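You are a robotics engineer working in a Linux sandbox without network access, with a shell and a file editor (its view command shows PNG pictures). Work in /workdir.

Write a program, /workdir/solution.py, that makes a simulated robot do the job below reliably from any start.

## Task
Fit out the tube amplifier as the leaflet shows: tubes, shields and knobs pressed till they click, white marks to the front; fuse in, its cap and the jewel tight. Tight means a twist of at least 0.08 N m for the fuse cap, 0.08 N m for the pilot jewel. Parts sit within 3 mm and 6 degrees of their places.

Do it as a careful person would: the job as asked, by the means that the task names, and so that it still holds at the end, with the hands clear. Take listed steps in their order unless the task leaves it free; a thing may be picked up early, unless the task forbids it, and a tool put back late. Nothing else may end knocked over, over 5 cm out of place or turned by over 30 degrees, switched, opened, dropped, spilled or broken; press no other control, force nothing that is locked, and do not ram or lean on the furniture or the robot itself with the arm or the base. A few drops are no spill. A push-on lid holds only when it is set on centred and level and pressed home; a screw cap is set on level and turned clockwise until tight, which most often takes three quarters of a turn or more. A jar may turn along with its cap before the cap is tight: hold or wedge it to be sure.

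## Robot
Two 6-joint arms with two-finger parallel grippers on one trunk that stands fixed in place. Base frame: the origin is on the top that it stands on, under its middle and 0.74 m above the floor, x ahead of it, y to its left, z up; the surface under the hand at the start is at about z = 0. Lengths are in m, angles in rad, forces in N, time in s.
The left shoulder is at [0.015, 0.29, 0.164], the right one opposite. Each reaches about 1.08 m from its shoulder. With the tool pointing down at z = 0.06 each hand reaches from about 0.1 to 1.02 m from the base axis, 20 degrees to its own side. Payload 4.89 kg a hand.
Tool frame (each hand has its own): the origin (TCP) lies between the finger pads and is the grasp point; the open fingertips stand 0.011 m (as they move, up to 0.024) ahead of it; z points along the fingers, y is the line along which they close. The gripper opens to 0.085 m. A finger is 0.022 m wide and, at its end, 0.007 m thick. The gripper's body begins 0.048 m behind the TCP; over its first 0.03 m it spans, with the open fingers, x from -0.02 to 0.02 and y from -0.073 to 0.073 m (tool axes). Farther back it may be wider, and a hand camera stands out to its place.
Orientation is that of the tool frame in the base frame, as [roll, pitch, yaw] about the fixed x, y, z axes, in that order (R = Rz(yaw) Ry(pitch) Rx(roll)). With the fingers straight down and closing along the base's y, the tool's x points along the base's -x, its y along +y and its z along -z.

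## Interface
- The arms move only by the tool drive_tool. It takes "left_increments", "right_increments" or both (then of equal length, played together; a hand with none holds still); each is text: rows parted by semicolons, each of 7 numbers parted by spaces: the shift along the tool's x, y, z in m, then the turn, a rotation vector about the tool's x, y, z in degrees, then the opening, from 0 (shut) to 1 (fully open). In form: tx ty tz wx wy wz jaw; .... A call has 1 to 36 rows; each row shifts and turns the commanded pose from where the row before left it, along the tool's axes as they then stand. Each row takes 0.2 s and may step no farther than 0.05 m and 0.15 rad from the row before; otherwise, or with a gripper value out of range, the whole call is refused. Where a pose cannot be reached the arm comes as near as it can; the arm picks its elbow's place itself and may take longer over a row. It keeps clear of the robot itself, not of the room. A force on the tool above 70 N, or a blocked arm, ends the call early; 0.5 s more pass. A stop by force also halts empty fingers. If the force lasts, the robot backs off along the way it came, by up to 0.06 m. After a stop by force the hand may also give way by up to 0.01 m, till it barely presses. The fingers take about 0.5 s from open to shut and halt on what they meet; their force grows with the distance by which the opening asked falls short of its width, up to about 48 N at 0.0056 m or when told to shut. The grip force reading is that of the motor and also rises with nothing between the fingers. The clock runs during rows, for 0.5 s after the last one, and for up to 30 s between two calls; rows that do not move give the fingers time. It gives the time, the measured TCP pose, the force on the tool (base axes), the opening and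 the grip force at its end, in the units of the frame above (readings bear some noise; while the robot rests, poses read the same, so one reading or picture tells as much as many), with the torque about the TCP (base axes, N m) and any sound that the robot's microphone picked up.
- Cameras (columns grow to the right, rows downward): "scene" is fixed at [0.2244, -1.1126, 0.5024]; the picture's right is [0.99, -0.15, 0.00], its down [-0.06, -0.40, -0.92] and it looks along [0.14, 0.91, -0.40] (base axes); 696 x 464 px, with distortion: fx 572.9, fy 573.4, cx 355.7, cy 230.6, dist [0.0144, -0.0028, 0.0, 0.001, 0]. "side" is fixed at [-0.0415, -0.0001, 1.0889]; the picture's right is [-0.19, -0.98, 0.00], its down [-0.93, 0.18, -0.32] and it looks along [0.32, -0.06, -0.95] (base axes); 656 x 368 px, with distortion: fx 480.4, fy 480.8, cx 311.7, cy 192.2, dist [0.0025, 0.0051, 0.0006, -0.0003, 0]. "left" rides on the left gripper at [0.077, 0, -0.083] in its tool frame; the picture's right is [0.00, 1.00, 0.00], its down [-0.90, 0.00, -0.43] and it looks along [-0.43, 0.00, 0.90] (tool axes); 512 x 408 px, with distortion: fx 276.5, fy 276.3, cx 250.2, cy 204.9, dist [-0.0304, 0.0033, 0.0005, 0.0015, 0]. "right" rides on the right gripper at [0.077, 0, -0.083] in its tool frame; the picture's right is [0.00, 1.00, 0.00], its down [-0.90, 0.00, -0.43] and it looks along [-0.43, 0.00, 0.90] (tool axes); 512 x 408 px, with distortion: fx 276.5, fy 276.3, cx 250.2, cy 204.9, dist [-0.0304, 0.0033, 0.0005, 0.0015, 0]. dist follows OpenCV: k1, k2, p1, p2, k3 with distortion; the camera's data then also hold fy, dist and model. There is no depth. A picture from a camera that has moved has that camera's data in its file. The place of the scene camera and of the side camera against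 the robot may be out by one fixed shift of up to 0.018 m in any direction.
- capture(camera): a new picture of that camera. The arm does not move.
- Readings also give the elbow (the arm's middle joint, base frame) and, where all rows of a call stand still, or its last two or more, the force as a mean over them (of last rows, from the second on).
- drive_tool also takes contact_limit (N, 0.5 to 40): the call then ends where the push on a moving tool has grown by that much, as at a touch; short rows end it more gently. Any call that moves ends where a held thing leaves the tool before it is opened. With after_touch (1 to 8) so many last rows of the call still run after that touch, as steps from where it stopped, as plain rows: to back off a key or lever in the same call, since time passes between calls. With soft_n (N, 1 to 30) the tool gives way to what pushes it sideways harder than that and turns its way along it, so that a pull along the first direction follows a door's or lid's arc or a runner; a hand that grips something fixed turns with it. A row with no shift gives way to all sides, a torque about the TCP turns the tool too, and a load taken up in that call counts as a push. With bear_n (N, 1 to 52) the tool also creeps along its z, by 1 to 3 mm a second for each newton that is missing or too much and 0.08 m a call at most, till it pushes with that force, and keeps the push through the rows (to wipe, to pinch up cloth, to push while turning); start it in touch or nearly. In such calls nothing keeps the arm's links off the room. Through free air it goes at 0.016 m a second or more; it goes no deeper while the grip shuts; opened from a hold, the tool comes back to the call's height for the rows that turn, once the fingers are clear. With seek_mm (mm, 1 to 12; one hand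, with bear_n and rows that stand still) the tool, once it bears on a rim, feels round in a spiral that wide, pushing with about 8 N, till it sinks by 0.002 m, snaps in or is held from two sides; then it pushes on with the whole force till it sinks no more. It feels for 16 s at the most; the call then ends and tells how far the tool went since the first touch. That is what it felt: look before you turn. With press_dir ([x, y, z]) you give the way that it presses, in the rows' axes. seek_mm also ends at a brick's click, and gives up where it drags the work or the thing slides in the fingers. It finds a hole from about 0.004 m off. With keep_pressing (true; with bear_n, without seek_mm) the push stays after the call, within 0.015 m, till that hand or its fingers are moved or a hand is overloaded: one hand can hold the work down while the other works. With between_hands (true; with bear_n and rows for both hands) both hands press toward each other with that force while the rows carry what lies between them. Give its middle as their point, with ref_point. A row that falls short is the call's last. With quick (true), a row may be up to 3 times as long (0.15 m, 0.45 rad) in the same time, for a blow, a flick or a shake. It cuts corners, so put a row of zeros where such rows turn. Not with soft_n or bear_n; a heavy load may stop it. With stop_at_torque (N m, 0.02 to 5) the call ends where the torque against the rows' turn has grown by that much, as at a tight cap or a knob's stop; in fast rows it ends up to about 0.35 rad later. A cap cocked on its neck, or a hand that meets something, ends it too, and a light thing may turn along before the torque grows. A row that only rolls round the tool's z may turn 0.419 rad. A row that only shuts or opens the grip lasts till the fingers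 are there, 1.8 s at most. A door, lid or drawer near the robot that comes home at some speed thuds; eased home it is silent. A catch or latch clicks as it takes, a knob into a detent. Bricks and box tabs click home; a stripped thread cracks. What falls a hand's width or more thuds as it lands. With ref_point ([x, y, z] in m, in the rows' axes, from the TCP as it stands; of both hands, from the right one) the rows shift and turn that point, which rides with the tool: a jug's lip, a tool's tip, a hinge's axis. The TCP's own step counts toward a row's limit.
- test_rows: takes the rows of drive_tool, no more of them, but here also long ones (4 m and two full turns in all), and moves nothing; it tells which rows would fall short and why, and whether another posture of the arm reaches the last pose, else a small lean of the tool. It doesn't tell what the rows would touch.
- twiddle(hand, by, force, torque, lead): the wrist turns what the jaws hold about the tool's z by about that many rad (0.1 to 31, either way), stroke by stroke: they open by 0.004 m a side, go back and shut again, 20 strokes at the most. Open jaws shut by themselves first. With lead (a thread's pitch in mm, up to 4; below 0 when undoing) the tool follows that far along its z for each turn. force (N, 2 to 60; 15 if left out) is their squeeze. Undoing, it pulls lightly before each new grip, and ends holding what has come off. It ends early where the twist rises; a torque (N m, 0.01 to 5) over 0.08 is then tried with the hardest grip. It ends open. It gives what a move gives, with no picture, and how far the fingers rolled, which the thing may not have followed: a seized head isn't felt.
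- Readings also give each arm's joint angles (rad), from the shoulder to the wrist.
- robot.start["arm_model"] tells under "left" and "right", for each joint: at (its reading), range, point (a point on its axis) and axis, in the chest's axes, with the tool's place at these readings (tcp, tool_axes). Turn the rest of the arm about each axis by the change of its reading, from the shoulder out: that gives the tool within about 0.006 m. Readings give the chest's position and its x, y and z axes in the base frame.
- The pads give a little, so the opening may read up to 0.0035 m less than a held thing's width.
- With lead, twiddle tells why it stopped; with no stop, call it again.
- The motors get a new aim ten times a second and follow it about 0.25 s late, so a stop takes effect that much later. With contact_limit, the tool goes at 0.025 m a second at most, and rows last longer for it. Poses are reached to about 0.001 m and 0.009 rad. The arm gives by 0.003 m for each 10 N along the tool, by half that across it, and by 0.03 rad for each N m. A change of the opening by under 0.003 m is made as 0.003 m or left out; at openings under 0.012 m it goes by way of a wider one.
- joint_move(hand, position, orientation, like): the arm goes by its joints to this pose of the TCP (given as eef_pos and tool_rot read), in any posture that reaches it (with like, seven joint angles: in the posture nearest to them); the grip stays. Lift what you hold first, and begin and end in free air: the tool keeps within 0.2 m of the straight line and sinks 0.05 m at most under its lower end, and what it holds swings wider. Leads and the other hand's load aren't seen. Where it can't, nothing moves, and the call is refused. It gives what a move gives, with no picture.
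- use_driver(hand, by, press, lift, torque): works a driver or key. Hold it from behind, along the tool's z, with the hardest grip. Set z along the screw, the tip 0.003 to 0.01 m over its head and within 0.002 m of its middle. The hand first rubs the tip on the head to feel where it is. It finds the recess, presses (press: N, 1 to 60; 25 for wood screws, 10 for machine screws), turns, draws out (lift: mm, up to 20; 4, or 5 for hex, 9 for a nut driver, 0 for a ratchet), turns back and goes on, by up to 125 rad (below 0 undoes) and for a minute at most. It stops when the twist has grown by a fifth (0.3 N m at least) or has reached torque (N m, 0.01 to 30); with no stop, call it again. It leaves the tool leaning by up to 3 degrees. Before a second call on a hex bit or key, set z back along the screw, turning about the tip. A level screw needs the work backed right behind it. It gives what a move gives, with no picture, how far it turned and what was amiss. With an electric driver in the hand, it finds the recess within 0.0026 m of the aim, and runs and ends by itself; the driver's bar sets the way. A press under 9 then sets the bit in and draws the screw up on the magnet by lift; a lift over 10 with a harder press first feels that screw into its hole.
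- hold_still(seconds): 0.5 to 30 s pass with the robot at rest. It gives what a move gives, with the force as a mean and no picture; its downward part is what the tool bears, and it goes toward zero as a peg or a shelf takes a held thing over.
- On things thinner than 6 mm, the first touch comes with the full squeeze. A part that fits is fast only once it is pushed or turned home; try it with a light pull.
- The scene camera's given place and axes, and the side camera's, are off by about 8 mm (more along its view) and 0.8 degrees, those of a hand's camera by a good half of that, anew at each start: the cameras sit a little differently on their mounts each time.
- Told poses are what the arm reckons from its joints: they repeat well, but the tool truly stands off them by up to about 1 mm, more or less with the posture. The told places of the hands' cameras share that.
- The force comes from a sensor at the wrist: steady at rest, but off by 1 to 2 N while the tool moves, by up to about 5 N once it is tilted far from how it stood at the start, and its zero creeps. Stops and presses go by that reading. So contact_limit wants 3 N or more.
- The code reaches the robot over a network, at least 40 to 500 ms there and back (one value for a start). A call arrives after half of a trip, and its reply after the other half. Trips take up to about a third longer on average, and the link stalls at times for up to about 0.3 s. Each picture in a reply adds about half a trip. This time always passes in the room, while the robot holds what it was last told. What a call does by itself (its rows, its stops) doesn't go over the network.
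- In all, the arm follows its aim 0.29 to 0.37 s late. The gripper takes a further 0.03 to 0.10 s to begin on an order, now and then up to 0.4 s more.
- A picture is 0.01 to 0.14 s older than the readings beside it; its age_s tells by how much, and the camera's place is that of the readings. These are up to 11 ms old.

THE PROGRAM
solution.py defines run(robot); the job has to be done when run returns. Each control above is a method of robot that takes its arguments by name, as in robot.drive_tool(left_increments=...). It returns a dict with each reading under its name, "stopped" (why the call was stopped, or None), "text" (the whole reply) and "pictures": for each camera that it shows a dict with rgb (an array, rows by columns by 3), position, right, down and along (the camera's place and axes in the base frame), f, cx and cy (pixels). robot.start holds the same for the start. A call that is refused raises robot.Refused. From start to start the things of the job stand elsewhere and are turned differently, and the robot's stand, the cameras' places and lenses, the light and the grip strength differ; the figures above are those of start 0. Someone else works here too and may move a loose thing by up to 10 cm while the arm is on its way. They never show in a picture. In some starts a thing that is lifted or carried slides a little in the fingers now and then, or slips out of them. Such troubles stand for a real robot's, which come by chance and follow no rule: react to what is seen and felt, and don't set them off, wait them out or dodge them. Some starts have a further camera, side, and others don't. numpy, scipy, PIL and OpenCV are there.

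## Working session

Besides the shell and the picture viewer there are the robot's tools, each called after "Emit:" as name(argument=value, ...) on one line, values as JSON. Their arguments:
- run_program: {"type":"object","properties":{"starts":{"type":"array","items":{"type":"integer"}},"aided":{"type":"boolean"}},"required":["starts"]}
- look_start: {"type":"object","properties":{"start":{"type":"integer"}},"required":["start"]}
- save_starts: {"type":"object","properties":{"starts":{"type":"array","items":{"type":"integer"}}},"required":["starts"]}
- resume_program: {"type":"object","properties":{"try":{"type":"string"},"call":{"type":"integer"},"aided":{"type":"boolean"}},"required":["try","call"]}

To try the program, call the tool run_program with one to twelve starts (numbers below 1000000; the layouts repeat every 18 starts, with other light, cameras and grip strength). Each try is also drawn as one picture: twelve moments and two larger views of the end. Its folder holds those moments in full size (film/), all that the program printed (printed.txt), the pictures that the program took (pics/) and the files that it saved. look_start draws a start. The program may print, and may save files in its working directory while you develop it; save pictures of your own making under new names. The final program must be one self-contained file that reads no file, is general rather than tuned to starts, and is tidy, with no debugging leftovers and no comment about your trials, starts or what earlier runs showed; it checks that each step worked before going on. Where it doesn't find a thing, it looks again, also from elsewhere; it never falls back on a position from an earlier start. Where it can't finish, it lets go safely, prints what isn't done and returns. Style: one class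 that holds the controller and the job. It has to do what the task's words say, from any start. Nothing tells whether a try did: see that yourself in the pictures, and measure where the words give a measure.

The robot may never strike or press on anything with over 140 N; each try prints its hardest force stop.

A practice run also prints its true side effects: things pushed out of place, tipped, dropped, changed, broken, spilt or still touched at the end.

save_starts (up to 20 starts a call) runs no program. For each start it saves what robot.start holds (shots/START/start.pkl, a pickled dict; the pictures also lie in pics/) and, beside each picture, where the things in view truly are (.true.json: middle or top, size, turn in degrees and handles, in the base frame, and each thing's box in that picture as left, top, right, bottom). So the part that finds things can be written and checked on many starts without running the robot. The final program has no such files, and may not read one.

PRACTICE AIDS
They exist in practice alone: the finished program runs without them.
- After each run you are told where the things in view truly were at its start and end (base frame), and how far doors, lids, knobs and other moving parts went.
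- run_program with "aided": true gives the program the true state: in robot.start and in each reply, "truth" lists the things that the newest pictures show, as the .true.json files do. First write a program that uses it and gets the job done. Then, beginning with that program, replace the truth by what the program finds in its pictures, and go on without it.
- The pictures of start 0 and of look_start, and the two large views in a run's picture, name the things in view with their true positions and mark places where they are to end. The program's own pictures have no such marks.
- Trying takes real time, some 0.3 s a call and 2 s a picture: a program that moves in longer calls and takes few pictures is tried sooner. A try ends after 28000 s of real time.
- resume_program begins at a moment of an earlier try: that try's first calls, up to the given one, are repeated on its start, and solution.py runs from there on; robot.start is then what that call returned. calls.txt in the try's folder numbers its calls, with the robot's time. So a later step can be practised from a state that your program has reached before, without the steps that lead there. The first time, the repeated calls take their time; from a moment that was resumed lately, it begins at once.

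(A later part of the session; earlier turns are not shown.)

Emit:
run_program(starts=[212,213,214,215,216,217,218,219,220,221,222,223])

```text
start 212: the program ran to its end; ended at 1661 s after 911 calls; force stops 0; side effects: none; picture: runs/040_start212/film.png
truly, at the start (base frame, m): glass fuse middle [0.195, 0.235, 0.028], turned -90.0 degrees; rectifier tube middle [0.26, 0.305, 0.052], turned -40.0 degrees; power tube middle [0.39, 0.305, 0.06], turned -150.0 degrees; power tube middle [0.325, 0.305, 0.06], turned -65.0 degrees; preamp tube middle [0.39, 0.235, 0.04], turned -90.0 degrees; tube shield middle [0.425, -0.225, 0.04], turned -90.0 degrees; preamp tube middle [0.325, 0.235, 0.04], turned -90.0 degrees; tube shield middle [0.359, -0.225, 0.04], turned -90.0 degrees; preamp tube middle [0.26, 0.235, 0.04], turned -90.0 degrees; tube shield middle [0.287, -0.238, 0.027], turned -85.0 degrees; fuse cap middle [0.367, -0.3, 0.025], turned -90.0 degrees; pilot jewel middle [0.381, -0.344, 0.023], turned 37.0 degrees; amplifier knob middle [0.225, -0.225, 0.022], turned -55.0 degrees; amplifier knob middle [0.31, -0.3, 0.022], turned -140.0 degrees; amplifier knob middle [0.249, -0.3, 0.022], turned -20.0 degrees; amplifier knob middle [0.188, -0.3, 0.022], turned -110.0 degrees
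truly, at the end (base frame, m): glass fuse middle [0.302, 0.133, 0.09], turned -147.0 degrees; rectifier tube middle [0.367, 0.057, 0.105], turned -91.0 degrees; power tube middle [0.366, -0.055, 0.113], turned -90.0 degrees; power tube middle [0.366, 0.001, 0.113], turned -89.0 degrees; preamp tube middle [0.308, -0.055, 0.096], turned -122.0 degrees; tube shield middle [0.309, 0.057, 0.102], turned -90.0 degrees; preamp tube middle [0.308, 0.001, 0.096], turned -76.0 degrees; tube shield middle [0.308, 0.001, 0.102], turned -135.0 degrees; preamp tube middle [0.309, 0.057, 0.096], turned -91.0 degrees; tube shield middle [0.308, -0.055, 0.102], turned -132.0 degrees; fuse cap middle [0.303, 0.133, 0.098], turned -65.0 degrees; pilot jewel middle [0.302, -0.131, 0.08], turned 36.0 degrees; amplifier knob middle [0.25, 0.032, 0.079], turned -91.0 degrees; amplifier knob middle [0.25, -0.092, 0.079], turned -90.0 degrees; amplifier knob middle [0.25, -0.03, 0.079], turned -91.0 degrees; amplifier knob middle [0.251, 0.094, 0.079], turned -92.0 degrees
The amplifier is fitted out.

start 213: the program ran to its end; ended at 1341 s after 902 calls; force stops 0; side effects: none; picture: runs/040_start213/film.png
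truly, at the start (base frame, m): rectifier tube middle [0.31, 0.405, 0.052], turned -40.0 degrees; power tube middle [0.44, 0.405, 0.06], turned -150.0 degrees; power tube middle [0.375, 0.405, 0.06], turned -65.0 degrees; preamp tube middle [0.44, 0.335, 0.04], turned -90.0 degrees; tube shield middle [0.475, -0.125, 0.04], turned -90.0 degrees; preamp tube middle [0.375, 0.335, 0.04], turned -90.0 degrees; tube shield middle [0.412, -0.138, 0.027], turned -86.0 degrees; preamp tube middle [0.31, 0.335, 0.04], turned -90.0 degrees; tube shield middle [0.329, -0.136, 0.027], turned 89.0 degrees; fuse cap middle [0.437, -0.228, 0.025], turned -67.0 degrees; pilot jewel middle [0.388, -0.296, 0.01], turned 80.0 degrees; amplifier knob middle [0.275, -0.125, 0.022], turned -55.0 degrees; amplifier knob middle [0.36, -0.2, 0.022], turned -140.0 degrees; amplifier knob middle [0.299, -0.2, 0.022], turned -20.0 degrees; amplifier knob middle [0.238, -0.2, 0.022], turned -110.0 degrees; tube amplifier chassis middle [0.36, 0.1, 0.07], turned -90.0 degrees
truly, at the end (base frame, m): glass fuse middle [0.353, 0.232, 0.09], turned -90.0 degrees; rectifier tube middle [0.417, 0.156, 0.105], turned -90.0 degrees; power tube middle [0.417, 0.044, 0.113], turned -90.0 degrees; power tube middle [0.417, 0.1, 0.113], turned -90.0 degrees; preamp tube middle [0.359, 0.044, 0.096], turned -121.0 degrees; tube shield middle [0.359, 0.156, 0.102], turned -102.0 degrees; preamp tube middle [0.359, 0.1, 0.096], turned -75.0 degrees; tube shield middle [0.359, 0.1, 0.102], turned 107.0 degrees; preamp tube middle [0.359, 0.156, 0.096], turned -90.0 degrees; tube shield middle [0.359, 0.044, 0.102], turned -45.0 degrees; fuse cap middle [0.353, 0.232, 0.098], turned -67.0 degrees; pilot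 jewel middle [0.353, -0.032, 0.08], turned 39.0 degrees; amplifier knob middle [0.301, 0.131, 0.079], turned -91.0 degrees; amplifier knob middle [0.301, 0.007, 0.079], turned -90.0 degrees; amplifier knob middle [0.301, 0.069, 0.079], turned -90.0 degrees; amplifier knob middle [0.301, 0.193, 0.079], turned -89.0 degrees
The amplifier is fitted out.

start 214: the program ran to its end; ended at 1246 s after 826 calls; force stops 0; side effects: none; picture: runs/040_start214/film.png
truly, at the start (base frame, m): rectifier tube middle [0.31, 0.355, 0.052], turned -40.0 degrees; power tube middle [0.44, 0.355, 0.06], turned -150.0 degrees; power tube middle [0.375, 0.355, 0.06], turned -65.0 degrees; preamp tube middle [0.44, 0.285, 0.04], turned -90.0 degrees; tube shield middle [0.475, -0.175, 0.04], turned -90.0 degrees; preamp tube middle [0.375, 0.285, 0.04], turned -90.0 degrees; tube shield middle [0.409, -0.175, 0.04], turned -90.0 degrees; preamp tube middle [0.31, 0.285, 0.04], turned -90.0 degrees; tube shield middle [0.343, -0.175, 0.04], turned -90.0 degrees; fuse cap middle [0.417, -0.276, 0.025], turned 114.0 degrees; pilot jewel middle [0.45, -0.218, 0.023], turned 177.0 degrees; amplifier knob middle [0.258, -0.185, 0.022], turned 175.0 degrees; amplifier knob middle [0.36, -0.25, 0.022], turned -140.0 degrees; amplifier knob middle [0.299, -0.25, 0.022], turned -20.0 degrees; amplifier knob middle [0.238, -0.25, 0.022], turned -110.0 degrees; amplifier leaflet middle [0.637, -0.319, 0.133], turned -90.0 degrees
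truly, at the end (base frame, m): glass fuse middle [0.352, 0.182, 0.09], turned -90.0 degrees; rectifier tube middle [0.416, 0.106, 0.105], turned -89.0 degrees; power tube middle [0.416, -0.006, 0.113], turned -90.0 degrees; power tube middle [0.416, 0.05, 0.113], turned -90.0 degrees; preamp tube middle [0.358, -0.005, 0.096], turned -122.0 degrees; tube shield middle [0.358, 0.107, 0.102], turned -89.0 degrees; preamp tube middle [0.358, 0.051, 0.096], turned -76.0 degrees; tube shield middle [0.358, 0.051, 0.102], turned -135.0 degrees; preamp tube middle [0.358, 0.107, 0.096], turned -90.0 degrees; tube shield middle [0.358, -0.005, 0.102], turned -89.0 degrees; fuse cap middle [0.353, 0.183, 0.098], turned 114.0 degrees; pilot jewel middle [0.352, -0.081, 0.08], turned 169.0 degrees; amplifier knob middle [0.3, 0.082, 0.079], turned -91.0 degrees; amplifier knob middle [0.3, -0.042, 0.079], turned -90.0 degrees; amplifier knob middle [0.3, 0.02, 0.079], turned -89.0 degrees; amplifier knob middle [0.301, 0.144, 0.079], turned -89.0 degrees
Looking again, since the fingers missed the shield.
The amplifier is fitted out.

start 215: the program ran to its end; ended at 1398 s after 817 calls; force stops 0; side effects: none; picture: runs/040_start215/film.png
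truly, at the start (base frame, m): rectifier tube middle [0.31, 0.255, 0.052], turned -40.0 degrees; power tube middle [0.44, 0.255, 0.06], turned -150.0 degrees; power tube middle [0.375, 0.255, 0.06], turned -65.0 degrees; preamp tube middle [0.44, 0.185, 0.04], turned -90.0 degrees; tube shield middle [0.475, -0.275, 0.04], turned -90.0 degrees; preamp tube middle [0.375, 0.185, 0.04], turned -90.0 degrees; tube shield middle [0.409, -0.275, 0.04], turned -90.0 degrees; preamp tube middle [0.31, 0.185, 0.04], turned -90.0 degrees; tube shield middle [0.343, -0.275, 0.04], turned -90.0 degrees; fuse cap middle [0.494, -0.33, 0.025], turned 65.0 degrees; pilot jewel middle [0.366, -0.397, 0.023], turned 161.0 degrees; amplifier knob middle [0.275, -0.275, 0.022], turned -55.0 degrees; amplifier knob middle [0.36, -0.35, 0.022], turned -140.0 degrees; amplifier knob middle [0.299, -0.35, 0.022], turned -20.0 degrees; amplifier knob middle [0.238, -0.35, 0.022], turned -110.0 degrees; amplifier leaflet middle [0.635, -0.44, 0.133], turned -90.0 degrees
truly, at the end (base frame, m): glass fuse middle [0.353, 0.082, 0.09], turned -90.0 degrees; rectifier tube middle [0.417, 0.005, 0.105], turned -90.0 degrees; power tube middle [0.417, -0.107, 0.113], turned -90.0 degrees; power tube middle [0.417, -0.051, 0.113], turned -89.0 degrees; preamp tube middle [0.359, -0.107, 0.096], turned -121.0 degrees; tube shield middle [0.359, 0.005, 0.102], turned -88.0 degrees; preamp tube middle [0.359, -0.051, 0.096], turned -76.0 degrees; tube shield middle [0.359, -0.051, 0.102], turned -136.0 degrees; preamp tube middle [0.359, 0.005, 0.096], turned -90.0 degrees; tube shield middle [0.359, -0.107, 0.102], turned -90.0 degrees; fuse cap middle [0.353, 0.081, 0.098], turned 66.0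 degrees; pilot jewel middle [0.353, -0.183, 0.08], turned -153.0 degrees; amplifier knob middle [0.301, -0.02, 0.079], turned -87.0 degrees; amplifier knob middle [0.301, -0.144, 0.079], turned -90.0 degrees; amplifier knob middle [0.301, -0.082, 0.079], turned -91.0 degrees; amplifier knob middle [0.301, 0.042, 0.079], turned -89.0 degrees
The amplifier is fitted out.

start 216: the program ran to its end; ended at 1797 s after 928 calls; force stops 0; side effects: none; picture: runs/040_start216/film.png
truly, at the start (base frame, m): glass fuse middle [0.245, 0.135, 0.028], turned -90.0 degrees; rectifier tube middle [0.31, 0.205, 0.052], turned -40.0 degrees; power tube middle [0.44, 0.205, 0.06], turned -150.0 degrees; power tube middle [0.375, 0.205, 0.06], turned -65.0 degrees; preamp tube middle [0.44, 0.135, 0.04], turned -90.0 degrees; tube shield middle [0.475, -0.325, 0.04], turned -90.0 degrees; preamp tube middle [0.375, 0.135, 0.04], turned -90.0 degrees; tube shield middle [0.409, -0.325, 0.04], turned -90.0 degrees; preamp tube middle [0.31, 0.135, 0.04], turned -90.0 degrees; tube shield middle [0.354, -0.316, 0.027], turned 53.0 degrees; fuse cap middle [0.415, -0.43, 0.025], turned -93.0 degrees; pilot jewel middle [0.503, -0.369, 0.023], turned -120.0 degrees; amplifier knob middle [0.275, -0.325, 0.022], turned -55.0 degrees; amplifier knob middle [0.36, -0.4, 0.022], turned -140.0 degrees; amplifier knob middle [0.299, -0.4, 0.022], turned -20.0 degrees; amplifier knob middle [0.238, -0.4, 0.022], turned -110.0 degrees
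truly, at the end (base frame, m): glass fuse middle [0.354, 0.032, 0.09], turned -173.0 degrees; rectifier tube middle [0.417, -0.044, 0.105], turned -90.0 degrees; power tube middle [0.417, -0.156, 0.113], turned -90.0 degrees; power tube middle [0.417, -0.1, 0.113], turned -89.0 degrees; preamp tube middle [0.359, -0.156, 0.096], turned -121.0 degrees; tube shield middle [0.359, -0.044, 0.102], turned -89.0 degrees; preamp tube middle [0.359, -0.1, 0.096], turned -77.0 degrees; tube shield middle [0.359, -0.1, 0.102], turned -135.0 degrees; preamp tube middle [0.359, -0.044, 0.096], turned -90.0 degrees; tube shield middle [0.359, -0.156, 0.102], turned -47.0 degrees; fuse cap middle [0.353, 0.032, 0.098], turned -96.0 degrees; pilot jewel middle [0.353, -0.232, 0.08], turned -120.0 degrees; amplifier knob middle [0.301, -0.007, 0.079], turned -90.0 degrees; amplifier knob middle [0.301, -0.131, 0.079], turned -88.0 degrees; amplifier knob middle [0.301, -0.069, 0.079], turned -89.0 degrees; amplifier knob middle [0.301, -0.193, 0.079], turned -89.0 degrees
Looking again, since the fingers missed the fuse cap.
Looking again, since a move was stopped: stopped in row 11 (right hand): the held thing left the tool; the commanded pose is now the measured one.
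The amplifier is fitted out.

start 217: the program ran to its end; ended at 1781 s after 1093 calls; force stops 0; side effects: none; picture: runs/040_start217/film.png
truly, at the start (base frame, m): rectifier tube middle [0.26, 0.305, 0.052], turned -40.0 degrees; power tube middle [0.39, 0.305, 0.06], turned -150.0 degrees; power tube middle [0.325, 0.305, 0.06], turned -65.0 degrees; preamp tube middle [0.39, 0.235, 0.04], turned -90.0 degrees; tube shield middle [0.422, -0.24, 0.027], turned -42.0 degrees; preamp tube middle [0.325, 0.235, 0.04], turned -90.0 degrees; tube shield middle [0.359, -0.225, 0.04], turned -90.0 degrees; preamp tube middle [0.26, 0.235, 0.04], turned -90.0 degrees; tube shield middle [0.293, -0.225, 0.04], turned -90.0 degrees; fuse cap middle [0.453, -0.371, 0.01], turned 4.0 degrees; pilot jewel middle [0.374, -0.346, 0.023], turned -44.0 degrees; amplifier knob middle [0.224, -0.243, 0.022], turned -95.0 degrees; amplifier knob middle [0.325, -0.291, 0.022], turned -146.0 degrees; amplifier knob middle [0.249, -0.3, 0.022], turned -20.0 degrees; amplifier knob middle [0.188, -0.3, 0.022], turned -110.0 degrees; amplifier leaflet middle [0.585, -0.39, 0.133], turned -90.0 degrees
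truly, at the end (base frame, m): glass fuse middle [0.303, 0.132, 0.09], turned -90.0 degrees; rectifier tube middle [0.366, 0.056, 0.105], turned -90.0 degrees; power tube middle [0.366, -0.056, 0.113], turned -89.0 degrees; power tube middle [0.366, 0.0, 0.113], turned -89.0 degrees; preamp tube middle [0.308, -0.056, 0.096], turned -130.0 degrees; tube shield middle [0.308, 0.056, 0.102], turned -174.0 degrees; preamp tube middle [0.308, 0.0, 0.096], turned -77.0 degrees; tube shield middle [0.308, 0.0, 0.102], turned -135.0 degrees; preamp tube middle [0.308, 0.056, 0.096], turned -75.0 degrees; tube shield middle [0.308, -0.056, 0.102], turned -103.0 degrees; fuse cap middle [0.302, 0.132, 0.098], turned 148.0 degrees; pilot jewel middle [0.302, -0.132, 0.08], turned -43.0 degrees; amplifier knob middle [0.25, 0.031, 0.079], turned -89.0 degrees; amplifier knob middle [0.25, -0.093, 0.079], turned -90.0 degrees; amplifier knob middle [0.25, -0.031, 0.079], turned -91.0 degrees; amplifier knob middle [0.25, 0.093, 0.079], turned -90.0 degrees
The amplifier is fitted out.

start 218: the program ran to its end; ended at 1442 s after 976 calls; force stops 0; side effects: none; picture: runs/040_start218/film.png
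truly, at the start (base frame, m): rectifier tube middle [0.26, 0.255, 0.052], turned -40.0 degrees; power tube middle [0.39, 0.255, 0.06], turned -150.0 degrees; power tube middle [0.325, 0.255, 0.06], turned -65.0 degrees; preamp tube middle [0.39, 0.185, 0.04], turned -90.0 degrees; tube shield middle [0.424, -0.292, 0.027], turned 104.0 degrees; preamp tube middle [0.325, 0.185, 0.04], turned -90.0 degrees; tube shield middle [0.359, -0.275, 0.04], turned -90.0 degrees; preamp tube middle [0.26, 0.185, 0.04], turned -90.0 degrees; tube shield middle [0.293, -0.275, 0.04], turned -90.0 degrees; fuse cap middle [0.41, -0.38, 0.025], turned -124.0 degrees; pilot jewel middle [0.457, -0.344, 0.023], turned -69.0 degrees; amplifier knob middle [0.225, -0.275, 0.022], turned -55.0 degrees; amplifier knob middle [0.324, -0.368, 0.022], turned -68.0 degrees; amplifier knob middle [0.249, -0.35, 0.022], turned -20.0 degrees; amplifier knob middle [0.188, -0.35, 0.022], turned -110.0 degrees; amplifier leaflet middle [0.585, -0.44, 0.133], turned -90.0 degrees
truly, at the end (base frame, m): glass fuse middle [0.302, 0.082, 0.09], turned -90.0 degrees; rectifier tube middle [0.367, 0.006, 0.105], turned -92.0 degrees; power tube middle [0.367, -0.106, 0.113], turned -91.0 degrees; power tube middle [0.367, -0.05, 0.113], turned -90.0 degrees; preamp tube middle [0.309, -0.106, 0.096], turned -120.0 degrees; tube shield middle [0.309, 0.006, 0.102], turned 0.0 degrees; preamp tube middle [0.309, -0.05, 0.096], turned -75.0 degrees; tube shield middle [0.309, -0.05, 0.102], turned -135.0 degrees; preamp tube middle [0.309, 0.006, 0.096], turned -93.0 degrees; tube shield middle [0.309, -0.106, 0.102], turned -90.0 degrees; fuse cap middle [0.303, 0.082, 0.098], turned -125.0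 degrees; pilot jewel middle [0.303, -0.182, 0.08], turned -70.0 degrees; amplifier knob middle [0.251, -0.019, 0.079], turned -90.0 degrees; amplifier knob middle [0.251, -0.143, 0.079], turned -90.0 degrees; amplifier knob middle [0.251, -0.081, 0.079], turned -89.0 degrees; amplifier knob middle [0.251, 0.043, 0.079], turned -89.0 degrees
Looking again, since the fingers missed the fuse cap.
The amplifier is fitted out.

start 219: the program ran to its end; ended at 1469 s after 963 calls; force stops 0; side effects: none; picture: runs/040_start219/film.png
truly, at the start (base frame, m): rectifier tube middle [0.26, 0.305, 0.052], turned -40.0 degrees; power tube middle [0.39, 0.305, 0.06], turned -150.0 degrees; power tube middle [0.325, 0.305, 0.06], turned -65.0 degrees; preamp tube middle [0.39, 0.235, 0.04], turned -90.0 degrees; tube shield middle [0.425, -0.225, 0.04], turned -90.0 degrees; preamp tube middle [0.325, 0.235, 0.04], turned -90.0 degrees; tube shield middle [0.359, -0.225, 0.04], turned -90.0 degrees; preamp tube middle [0.26, 0.235, 0.04], turned -90.0 degrees; tube shield middle [0.293, -0.225, 0.04], turned -90.0 degrees; fuse cap middle [0.348, -0.372, 0.01], turned 176.0 degrees; pilot jewel middle [0.444, -0.295, 0.023], turned 40.0 degrees; amplifier knob middle [0.218, -0.241, 0.022], turned 81.0 degrees; amplifier knob middle [0.304, -0.318, 0.022], turned -37.0 degrees; amplifier knob middle [0.249, -0.3, 0.022], turned -20.0 degrees; amplifier knob middle [0.188, -0.3, 0.022], turned -110.0 degrees; amplifier leaflet middle [0.59, -0.365, 0.133], turned -90.0 degrees
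truly, at the end (base frame, m): glass fuse middle [0.303, 0.131, 0.09], turned -90.0 degrees; rectifier tube middle [0.367, 0.055, 0.105], turned -91.0 degrees; power tube middle [0.366, -0.057, 0.113], turned -87.0 degrees; power tube middle [0.367, -0.001, 0.113], turned -89.0 degrees; preamp tube middle [0.308, -0.057, 0.096], turned -120.0 degrees; tube shield middle [0.309, 0.055, 0.102], turned -78.0 degrees; preamp tube middle [0.309, -0.001, 0.096], turned -76.0 degrees; tube shield middle [0.309, -0.001, 0.102], turned -135.0 degrees; preamp tube middle [0.309, 0.055, 0.096], turned -100.0 degrees; tube shield middle [0.308, -0.057, 0.102], turned -90.0 degrees; fuse cap middle [0.303, 0.131, 0.098], turned -3.0 degrees; pilot jewel middle [0.302, -0.133, 0.08], turned 23.0 degrees; amplifier knob middle [0.251, 0.03, 0.079], turned -91.0 degrees; amplifier knob middle [0.25, -0.094, 0.079], turned -91.0 degrees; amplifier knob middle [0.251, -0.032, 0.079], turned -92.0 degrees; amplifier knob middle [0.251, 0.092, 0.079], turned -89.0 degrees
Looking again, since the fingers missed the knob.
The amplifier is fitted out.

start 220: the program ran to its end; ended at 1628 s after 974 calls; force stops 0; side effects: none; picture: runs/040_start220/film.png
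truly, at the start (base frame, m): glass fuse middle [0.245, 0.185, 0.028], turned -90.0 degrees; rectifier tube middle [0.31, 0.255, 0.052], turned -40.0 degrees; power tube middle [0.44, 0.255, 0.06], turned -150.0 degrees; power tube middle [0.375, 0.255, 0.06], turned -65.0 degrees; preamp tube middle [0.44, 0.185, 0.04], turned -90.0 degrees; tube shield middle [0.475, -0.275, 0.04], turned -90.0 degrees; preamp tube middle [0.375, 0.185, 0.04], turned -90.0 degrees; tube shield middle [0.409, -0.275, 0.04], turned -90.0 degrees; preamp tube middle [0.31, 0.185, 0.04], turned -90.0 degrees; tube shield middle [0.343, -0.275, 0.04], turned -90.0 degrees; fuse cap middle [0.504, -0.389, 0.025], turned -123.0 degrees; pilot jewel middle [0.38, -0.394, 0.023], turned -1.0 degrees; amplifier knob middle [0.275, -0.275, 0.022], turned -55.0 degrees; amplifier knob middle [0.36, -0.35, 0.022], turned -140.0 degrees; amplifier knob middle [0.299, -0.35, 0.022], turned -20.0 degrees; amplifier knob middle [0.238, -0.35, 0.022], turned -110.0 degrees
truly, at the end (base frame, m): glass fuse middle [0.353, 0.083, 0.09], turned 174.0 degrees; rectifier tube middle [0.416, 0.007, 0.105], turned -90.0 degrees; power tube middle [0.416, -0.105, 0.113], turned -88.0 degrees; power tube middle [0.416, -0.049, 0.113], turned -90.0 degrees; preamp tube middle [0.358, -0.105, 0.096], turned -123.0 degrees; tube shield middle [0.358, 0.007, 0.102], turned -89.0 degrees; preamp tube middle [0.358, -0.049, 0.096], turned -76.0 degrees; tube shield middle [0.358, -0.049, 0.102], turned -135.0 degrees; preamp tube middle [0.358, 0.007, 0.096], turned -90.0 degrees; tube shield middle [0.358, -0.105, 0.102], turned -90.0 degrees; fuse cap middle [0.352, 0.083, 0.098], turned -123.0 degrees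; pilot jewel middle [0.352, -0.181, 0.08], turned 29.0 degrees; amplifier knob middle [0.3, -0.018, 0.079], turned -89.0 degrees; amplifier knob middle [0.3, -0.142, 0.079], turned -89.0 degrees; amplifier knob middle [0.3, -0.08, 0.079], turned -90.0 degrees; amplifier knob middle [0.3, 0.044, 0.079], turned -91.0 degrees
Looking again, since the knob is no longer where it was seen.
The amplifier is fitted out.

start 221: the program ran to its end; ended at 1485 s after 884 calls; force stops 0; side effects: none; picture: runs/040_start221/film.png
truly, at the start (base frame, m): rectifier tube middle [0.26, 0.305, 0.052], turned -40.0 degrees; power tube middle [0.39, 0.305, 0.06], turned -150.0 degrees; power tube middle [0.325, 0.305, 0.06], turned -65.0 degrees; preamp tube middle [0.39, 0.235, 0.04], turned -90.0 degrees; tube shield middle [0.425, -0.225, 0.04], turned -90.0 degrees; preamp tube middle [0.325, 0.235, 0.04], turned -90.0 degrees; tube shield middle [0.359, -0.225, 0.04], turned -90.0 degrees; preamp tube middle [0.26, 0.235, 0.04], turned -90.0 degrees; tube shield middle [0.293, -0.225, 0.04], turned -90.0 degrees; fuse cap middle [0.443, -0.348, 0.025], turned 88.0 degrees; pilot jewel middle [0.369, -0.282, 0.023], turned -64.0 degrees; amplifier knob middle [0.212, -0.211, 0.022], turned -52.0 degrees; amplifier knob middle [0.31, -0.3, 0.022], turned -140.0 degrees; amplifier knob middle [0.249, -0.3, 0.022], turned -20.0 degrees; amplifier knob middle [0.188, -0.3, 0.022], turned -110.0 degrees; amplifier leaflet middle [0.585, -0.39, 0.133], turned -90.0 degrees
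truly, at the end (base frame, m): glass fuse middle [0.302, 0.132, 0.09], turned -52.0 degrees; rectifier tube middle [0.367, 0.056, 0.105], turned -92.0 degrees; power tube middle [0.367, -0.056, 0.113], turned -89.0 degrees; power tube middle [0.367, 0.0, 0.113], turned -90.0 degrees; preamp tube middle [0.309, -0.056, 0.096], turned -122.0 degrees; tube shield middle [0.309, 0.056, 0.102], turned -90.0 degrees; preamp tube middle [0.309, 0.0, 0.096], turned -75.0 degrees; tube shield middle [0.309, 0.0, 0.102], turned -135.0 degrees; preamp tube middle [0.309, 0.056, 0.096], turned -90.0 degrees; tube shield middle [0.309, -0.056, 0.102], turned -91.0 degrees; fuse cap middle [0.303, 0.132, 0.098], turned 88.0 degrees; pilot jewel middle [0.303, -0.132, 0.08], turned -65.0 degrees; amplifier knob middle [0.251, 0.031, 0.079], turned -91.0 degrees; amplifier knob middle [0.251, -0.093, 0.079], turned -89.0 degrees; amplifier knob middle [0.251, -0.031, 0.079], turned -90.0 degrees; amplifier knob middle [0.251, 0.093, 0.079], turned -88.0 degrees
The amplifier is fitted out.

start 222: the program ran to its end; ended at 1720 s after 967 calls; force stops 0; side effects: none; picture: runs/040_start222/film.png
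truly, at the start (base frame, m): rectifier tube middle [0.26, 0.355, 0.052], turned -40.0 degrees; power tube middle [0.39, 0.355, 0.06], turned -150.0 degrees; power tube middle [0.325, 0.355, 0.06], turned -65.0 degrees; preamp tube middle [0.39, 0.285, 0.04], turned -90.0 degrees; tube shield middle [0.425, -0.175, 0.04], turned -90.0 degrees; preamp tube middle [0.325, 0.285, 0.04], turned -90.0 degrees; tube shield middle [0.359, -0.175, 0.04], turned -90.0 degrees; preamp tube middle [0.26, 0.285, 0.04], turned -90.0 degrees; tube shield middle [0.312, -0.182, 0.027], turned 0.0 degrees; fuse cap middle [0.352, -0.225, 0.025], turned -91.0 degrees; pilot jewel middle [0.408, -0.334, 0.011], turned 180.0 degrees; amplifier knob middle [0.225, -0.175, 0.022], turned -55.0 degrees; amplifier knob middle [0.31, -0.25, 0.022], turned -140.0 degrees; amplifier knob middle [0.249, -0.25, 0.022], turned -20.0 degrees; amplifier knob middle [0.188, -0.263, 0.022], turned -64.0 degrees; amplifier leaflet middle [0.585, -0.34, 0.133], turned -90.0 degrees
truly, at the end (base frame, m): glass fuse middle [0.302, 0.183, 0.09], turned -60.0 degrees; rectifier tube middle [0.366, 0.107, 0.105], turned -90.0 degrees; power tube middle [0.366, -0.005, 0.113], turned -89.0 degrees; power tube middle [0.366, 0.051, 0.113], turned -90.0 degrees; preamp tube middle [0.308, -0.004, 0.096], turned -123.0 degrees; tube shield middle [0.308, 0.108, 0.102], turned -90.0 degrees; preamp tube middle [0.308, 0.052, 0.096], turned -72.0 degrees; tube shield middle [0.308, 0.052, 0.102], turned -135.0 degrees; preamp tube middle [0.308, 0.108, 0.096], turned -88.0 degrees; tube shield middle [0.308, -0.004, 0.102], turned -47.0 degrees; fuse cap middle [0.302, 0.184, 0.098], turned -91.0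 degrees; pilot jewel middle [0.302, -0.08, 0.08], turned 145.0 degrees; amplifier knob middle [0.25, 0.083, 0.079], turned -88.0 degrees; amplifier knob middle [0.25, -0.041, 0.079], turned -88.0 degrees; amplifier knob middle [0.25, 0.021, 0.079], turned -88.0 degrees; amplifier knob middle [0.25, 0.145, 0.079], turned -89.0 degrees
The amplifier is fitted out.

start 223: the program ran to its end; ended at 1650 s after 933 calls; force stops 0; side effects: none; picture: runs/040_start223/film.png
truly, at the start (base frame, m): rectifier tube middle [0.26, 0.305, 0.052], turned -40.0 degrees; power tube middle [0.39, 0.305, 0.06], turned -150.0 degrees; power tube middle [0.325, 0.305, 0.06], turned -65.0 degrees; preamp tube middle [0.39, 0.235, 0.04], turned -90.0 degrees; tube shield middle [0.425, -0.225, 0.04], turned -90.0 degrees; preamp tube middle [0.325, 0.235, 0.04], turned -90.0 degrees; tube shield middle [0.359, -0.225, 0.04], turned -90.0 degrees; preamp tube middle [0.26, 0.235, 0.04], turned -90.0 degrees; tube shield middle [0.293, -0.225, 0.04], turned -90.0 degrees; fuse cap middle [0.367, -0.3, 0.025], turned -90.0 degrees; pilot jewel middle [0.329, -0.348, 0.023], turned -111.0 degrees; amplifier knob middle [0.225, -0.225, 0.022], turned -55.0 degrees; amplifier knob middle [0.31, -0.3, 0.022], turned -140.0 degrees; amplifier knob middle [0.249, -0.3, 0.022], turned -20.0 degrees; amplifier knob middle [0.188, -0.3, 0.022], turned -110.0 degrees; amplifier leaflet middle [0.592, -0.424, 0.133], turned -89.0 degrees
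truly, at the end (base frame, m): glass fuse middle [0.303, 0.133, 0.09], turned 112.0 degrees; rectifier tube middle [0.367, 0.057, 0.105], turned -90.0 degrees; power tube middle [0.367, -0.055, 0.113], turned -89.0 degrees; power tube middle [0.367, 0.001, 0.113], turned -89.0 degrees; preamp tube middle [0.309, -0.055, 0.096], turned -120.0 degrees; tube shield middle [0.309, 0.057, 0.102], turned -90.0 degrees; preamp tube middle [0.309, 0.001, 0.096], turned -75.0 degrees; tube shield middle [0.309, 0.001, 0.102], turned -135.0 degrees; preamp tube middle [0.309, 0.057, 0.096], turned -90.0 degrees; tube shield middle [0.309, -0.055, 0.102], turned -88.0 degrees; fuse cap middle [0.303, 0.133, 0.098], turned -91.0 degrees; pilot jewel middle [0.303, -0.131, 0.08], turned -96.0 degrees; amplifier knob middle [0.251, 0.032, 0.079], turned -88.0 degrees; amplifier knob middle [0.251, -0.092, 0.079], turned -90.0 degrees; amplifier knob middle [0.251, -0.03, 0.079], turned -90.0 degrees; amplifier knob middle [0.251, 0.094, 0.079], turned -88.0 degrees
Looking again, since the fingers missed the knob.
The amplifier is fitted out.
```

View /workdir/runs/040_start216/film.png

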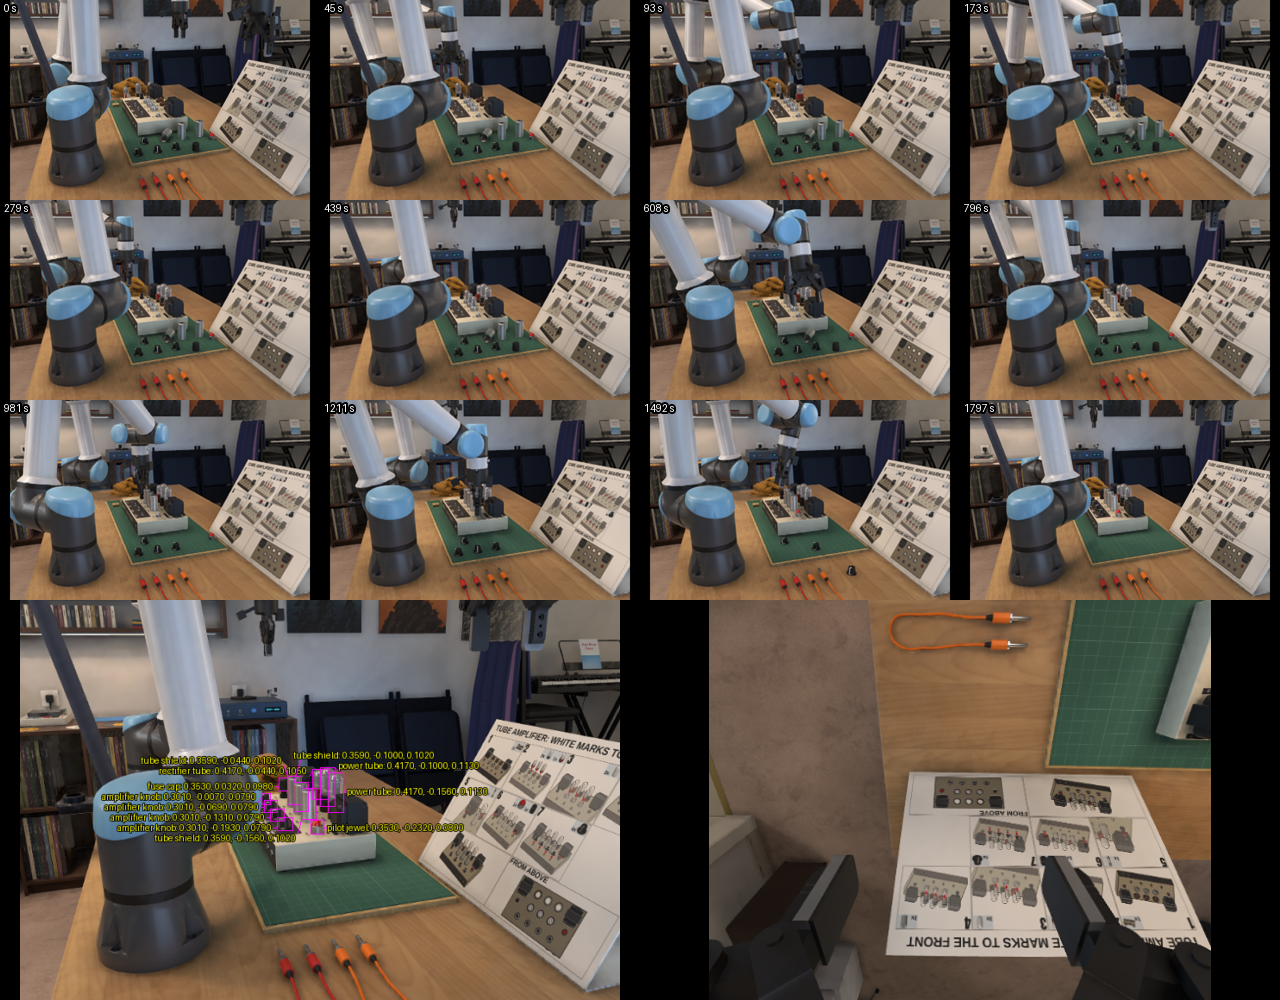

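```bash
cd /workdir; ls runs/040_start216 | head -20; cat runs/040_start216/printed.txt; grep -n -i "left the tool\|thud\|held thing" runs/040_start216/calls.txt | head; head -5 runs/040_start216/calls.txt | cut -c1-300; cat dev/pj.py
```

```text
calls.txt
film
film.png
pics
printed.txt
solution.py
Looking again, since the fingers missed the fuse cap.
Looking again, since a move was stopped: stopped in row 11 (right hand): the held thing left the tool; the commanded pose is now the measured one.
The amplifier is fitted out.
1 0.3 s test_rows
2 3.1 s drive_tool
3 3.7 s test_rows
4 6.8 s drive_tool
5 7.2 s capture
"""offline access to a run's pics/"""
from crops import *
import json
def pics(run,hand):
    return sorted(glob.glob('/workdir/runs/%s/pics/*_%s.png'%(run.replace('/','_start'),hand)),key=lambda f:int(os.path.basename(f).split('_')[0]))
def loadp(s,f,jaw=.085):
    hand=f.split('_')[-1][:-4]; pic=json.load(open(f[:-4]+'.json')); pic['rgb']=cv2.imread(f)[...,::-1]
    C=np.array([pic['right'],pic['down'],pic['along']]).T; c=START['pictures'][hand]; C0=np.array([c['right'],c['down'],c['along']]).T
    R0=Rotation.from_euler('xyz',START[hand+'_tool_rot']).as_matrix(); R=Rotation.from_matrix(C@C0.T@R0)
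    s.readings[hand+'_tool_rot']=R.as_euler('xyz'); s.readings[hand+'_eef_pos']=np.array(pic['position'])-R.as_matrix()@LENS; s.readings[hand+'_opening']=jaw
    v=s.view_of(hand,pic); v.raw=pic['rgb']; v.file=f; return v
```

```bash
cd /workdir; grep -l "left the tool\|slipped out" runs/*/printed.txt runs/*/log.txt 2>/dev/null | grep -v "^runs/03[67]" ; for f in $(grep -l "left the tool\|slipped out" runs/*/log.txt 2>/dev/null | grep -v "^runs/03[67]"); do echo "== $f"; grep -n -B6 -A3 "left the tool\|slipped out" $f | cut -c1-220 | head -24; done | head -150
```

```text
runs/028_start64/printed.txt
runs/032_start76/printed.txt
runs/032_start85/printed.txt
runs/035_start105/printed.txt
runs/040_start216/printed.txt
runs/028_start64/log.txt
runs/032_start76/log.txt
runs/032_start85/log.txt
runs/035_start105/log.txt
== runs/028_start64/log.txt
224-1301.3 #758  plan knob (-0.06, 0.093) [ 414.  -194.    41.3] y-132 t0 home cpu 0.2 calls 2
225-1308.7 #761    seen knob foot[ 414.  -196.4   12. ] ax[ 0. -0.  1.] mark 63.1 sc 0.86 | truth d[ 0.  -0.4 -0.5] mark 65 T0
226-1308.7 #761    mark v79 pick 64.5/0.51 | truth d[ 0.  -0.4 -0.5] mark 65 T0
227-1321.2 #768  picked True open 0.0201 foot [-0.3  0.  29.3]
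228-1321.2 #769  insert [248.  140.6  98.8] y-16 t0
229-1321.2 #771    !! heard: thud
230:1324.4 #771     {} [ 399.8 -102.2  208.6] y-100.2 F [ 0.1 -0.5 -0.5] Tz 0.02 e held thing left the tool; the commanded pose is now the measured one 
231:1324.4 #771 TROUBLE RuntimeError('a move was stopped: stopped in row 10 (right hand): the held thing left the tool; the commanded pose is now the measured one') ['           ~~~~~~~~~~~^^^^^^^^^^^^^^^^^', '    self.m
232-1357.8 #791 survey right amp [0.309  0.0481 0.4705]
233-       knob foot[ 325.8 -243.2   12. ] ax[0. 0. 1.] mark None sc 0.79
234-       knob foot[ 248.1 -253.4   12. ] ax[0. 0. 1.] mark None sc 0.77
== runs/032_start76/log.txt
121- 442.3 #330    feel True [-0.3  0.   3.6] F [ 0.4 -0.2  0.8]
122- 444.2 #331     {'bear_n': 15} [357.    5.7 152.2] y0.0 F [-1.9 -1.1 16.5] Tz 0.01  CLICK
123- 445.3 #332 DONE shield
124- 452.4 #335 FIT fuse foot[244.  185.5  12. ] ax[0. 0. 1.] mark None sc 1.01 (-0.008, 0.132)
125- 452.4 #335  examined fuse foot[244.  185.5  12. ] ax[0. 0. 1.] mark None sc 1.01 | truth d[-1.   0.5  0. ] mark -180 T0
126- 452.4 #337  plan fuse (-0.008, 0.132) [244.  185.5  57.5] y0 t0 home cpu 0.3 calls 2
127: 471.7 #348     {} [243.7 187.   87.2] y0.1 F [-0.5  0.2  0. ] Tz 0.01 e held thing left the tool; the commanded pose is now the measured one CLICK
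128: 471.7 #348 TROUBLE RuntimeError('a move was stopped: stopped in row 4 (left hand): the held thing left the tool; the commanded pose is now the measured one') ['    ~~~~~~~~~^^^^^^^^^^^^^^^^^^^^^^^', '    self.move(h
129- 486.4 #360 survey left amp [ 0.3589 -0.0505  0.0345]
130-       fuse foot[243.8 184.4  12. ] ax[0. 0. 1.] mark None sc 1.00
131- 486.4 #360 FIT fuse foot[243.8 184.4  12. ] ax[0. 0. 1.] mark None sc 1.00 (-0.008, 0.132)
== runs/032_start85/log.txt
304-1688.5 #1236  plan knob (-0.06, 0.093) [ 422.  -516.    29.3] y-0 t0 home cpu 0.3 calls 2
305-1691.2 #1239    seen knob foot[ 421.2 -514.4    0. ] ax[-0. -0.  1.] mark -15.4 sc 0.84 | truth d[ 0.2  1.6 -0.5] mark -17 T0
306-1691.2 #1239    mark v105 pick -15.1/0.59 | truth d[ 0.2  1.6 -0.5] mark -17 T0
307-1703.2 #1246  picked True open 0.0198 foot [-0.3  0.  28.9]
308-1703.2 #1247  insert [250.9  -3.6  98.4] y-166 t0
309-1703.2 #1249    !! heard: thud
310:1707.7 #1249     {} [ 454.3 -352.   302.5] y58.8 F [ 0.1 -0.4  0.2] Tz 0.01 e held thing left the tool; the commanded pose is now the measured one CLICK
311:1707.7 #1249 TROUBLE RuntimeError('a move was stopped: stopped in row 17 (right hand): the held thing left the tool; the commanded pose is now the measured one') ['           ~~~~~~~~~~~^^^^^^^^^^^^^^^^^', '    self.
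312-1725.3 #1261 survey right amp [ 0.3103 -0.0969 -0.2442]
313-       knob foot[ 454.8 -380.    12. ] ax[0. 0. 1.] mark None sc 0.77
314-1725.3 #1261 FIT knob foot[ 454.8 -380.    12. ] ax[0. 0. 1.] mark None sc 0.77 (-0.06, 0.093)
== runs/035_start105/log.txt
132- 574.3 #378  examined shield foot[ 420.7 -107.    27. ] ax[ 0.07 -1.   -0.  ] mark None sc 0.82 | truth d[-0.4  2.5  0. ] mark -87 T90
133- 574.3 #380  plan shield (-0.002, 0.0) [ 423.8 -151.5   39. ] y-86 t45 upright cpu 0.5 calls 2
134- 582.1 #383    seen shield foot[ 421.9 -109.4   27. ] ax[ 0.07 -1.   -0.  ] mark None sc 0.87 | truth d[0.8 0.1 0. ] mark -87 T90
135- 594.5 #390  picked True open 0.0291 foot [23.1  0.  40.8]
136- 594.5 #391  set down [ 456.9 -311.7   45. ] y-30 t-45
137- 594.5 #393    !! heard: thud
138: 596.7 #393     {} [ 431.9 -174.9  142.3] y-78.9 F [-1.1  2.5 -0.6] Tz -0.03 e held thing left the tool; the commanded pose is now the measured one CLICK
139: 596.7 #393 TROUBLE RuntimeError('a move was stopped: stopped in row 5 (right hand): the held thing left the tool; the commanded pose is now the measured one') ['           ~~~~~~~~~~~^^^^^^^^^^^^^^^^^', '    self.mo
140- 613.6 #405 survey right amp [0.3587 0.0998 0.4602]
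141-       shield foot[ 424.2 -148.8   27. ] ax[-0.07  1.    0.  ] mark None sc 0.87
142-       fuse cap foot[ 437.3 -227.4   12. ] ax[0. 0. 1.] mark None sc 0.78
```

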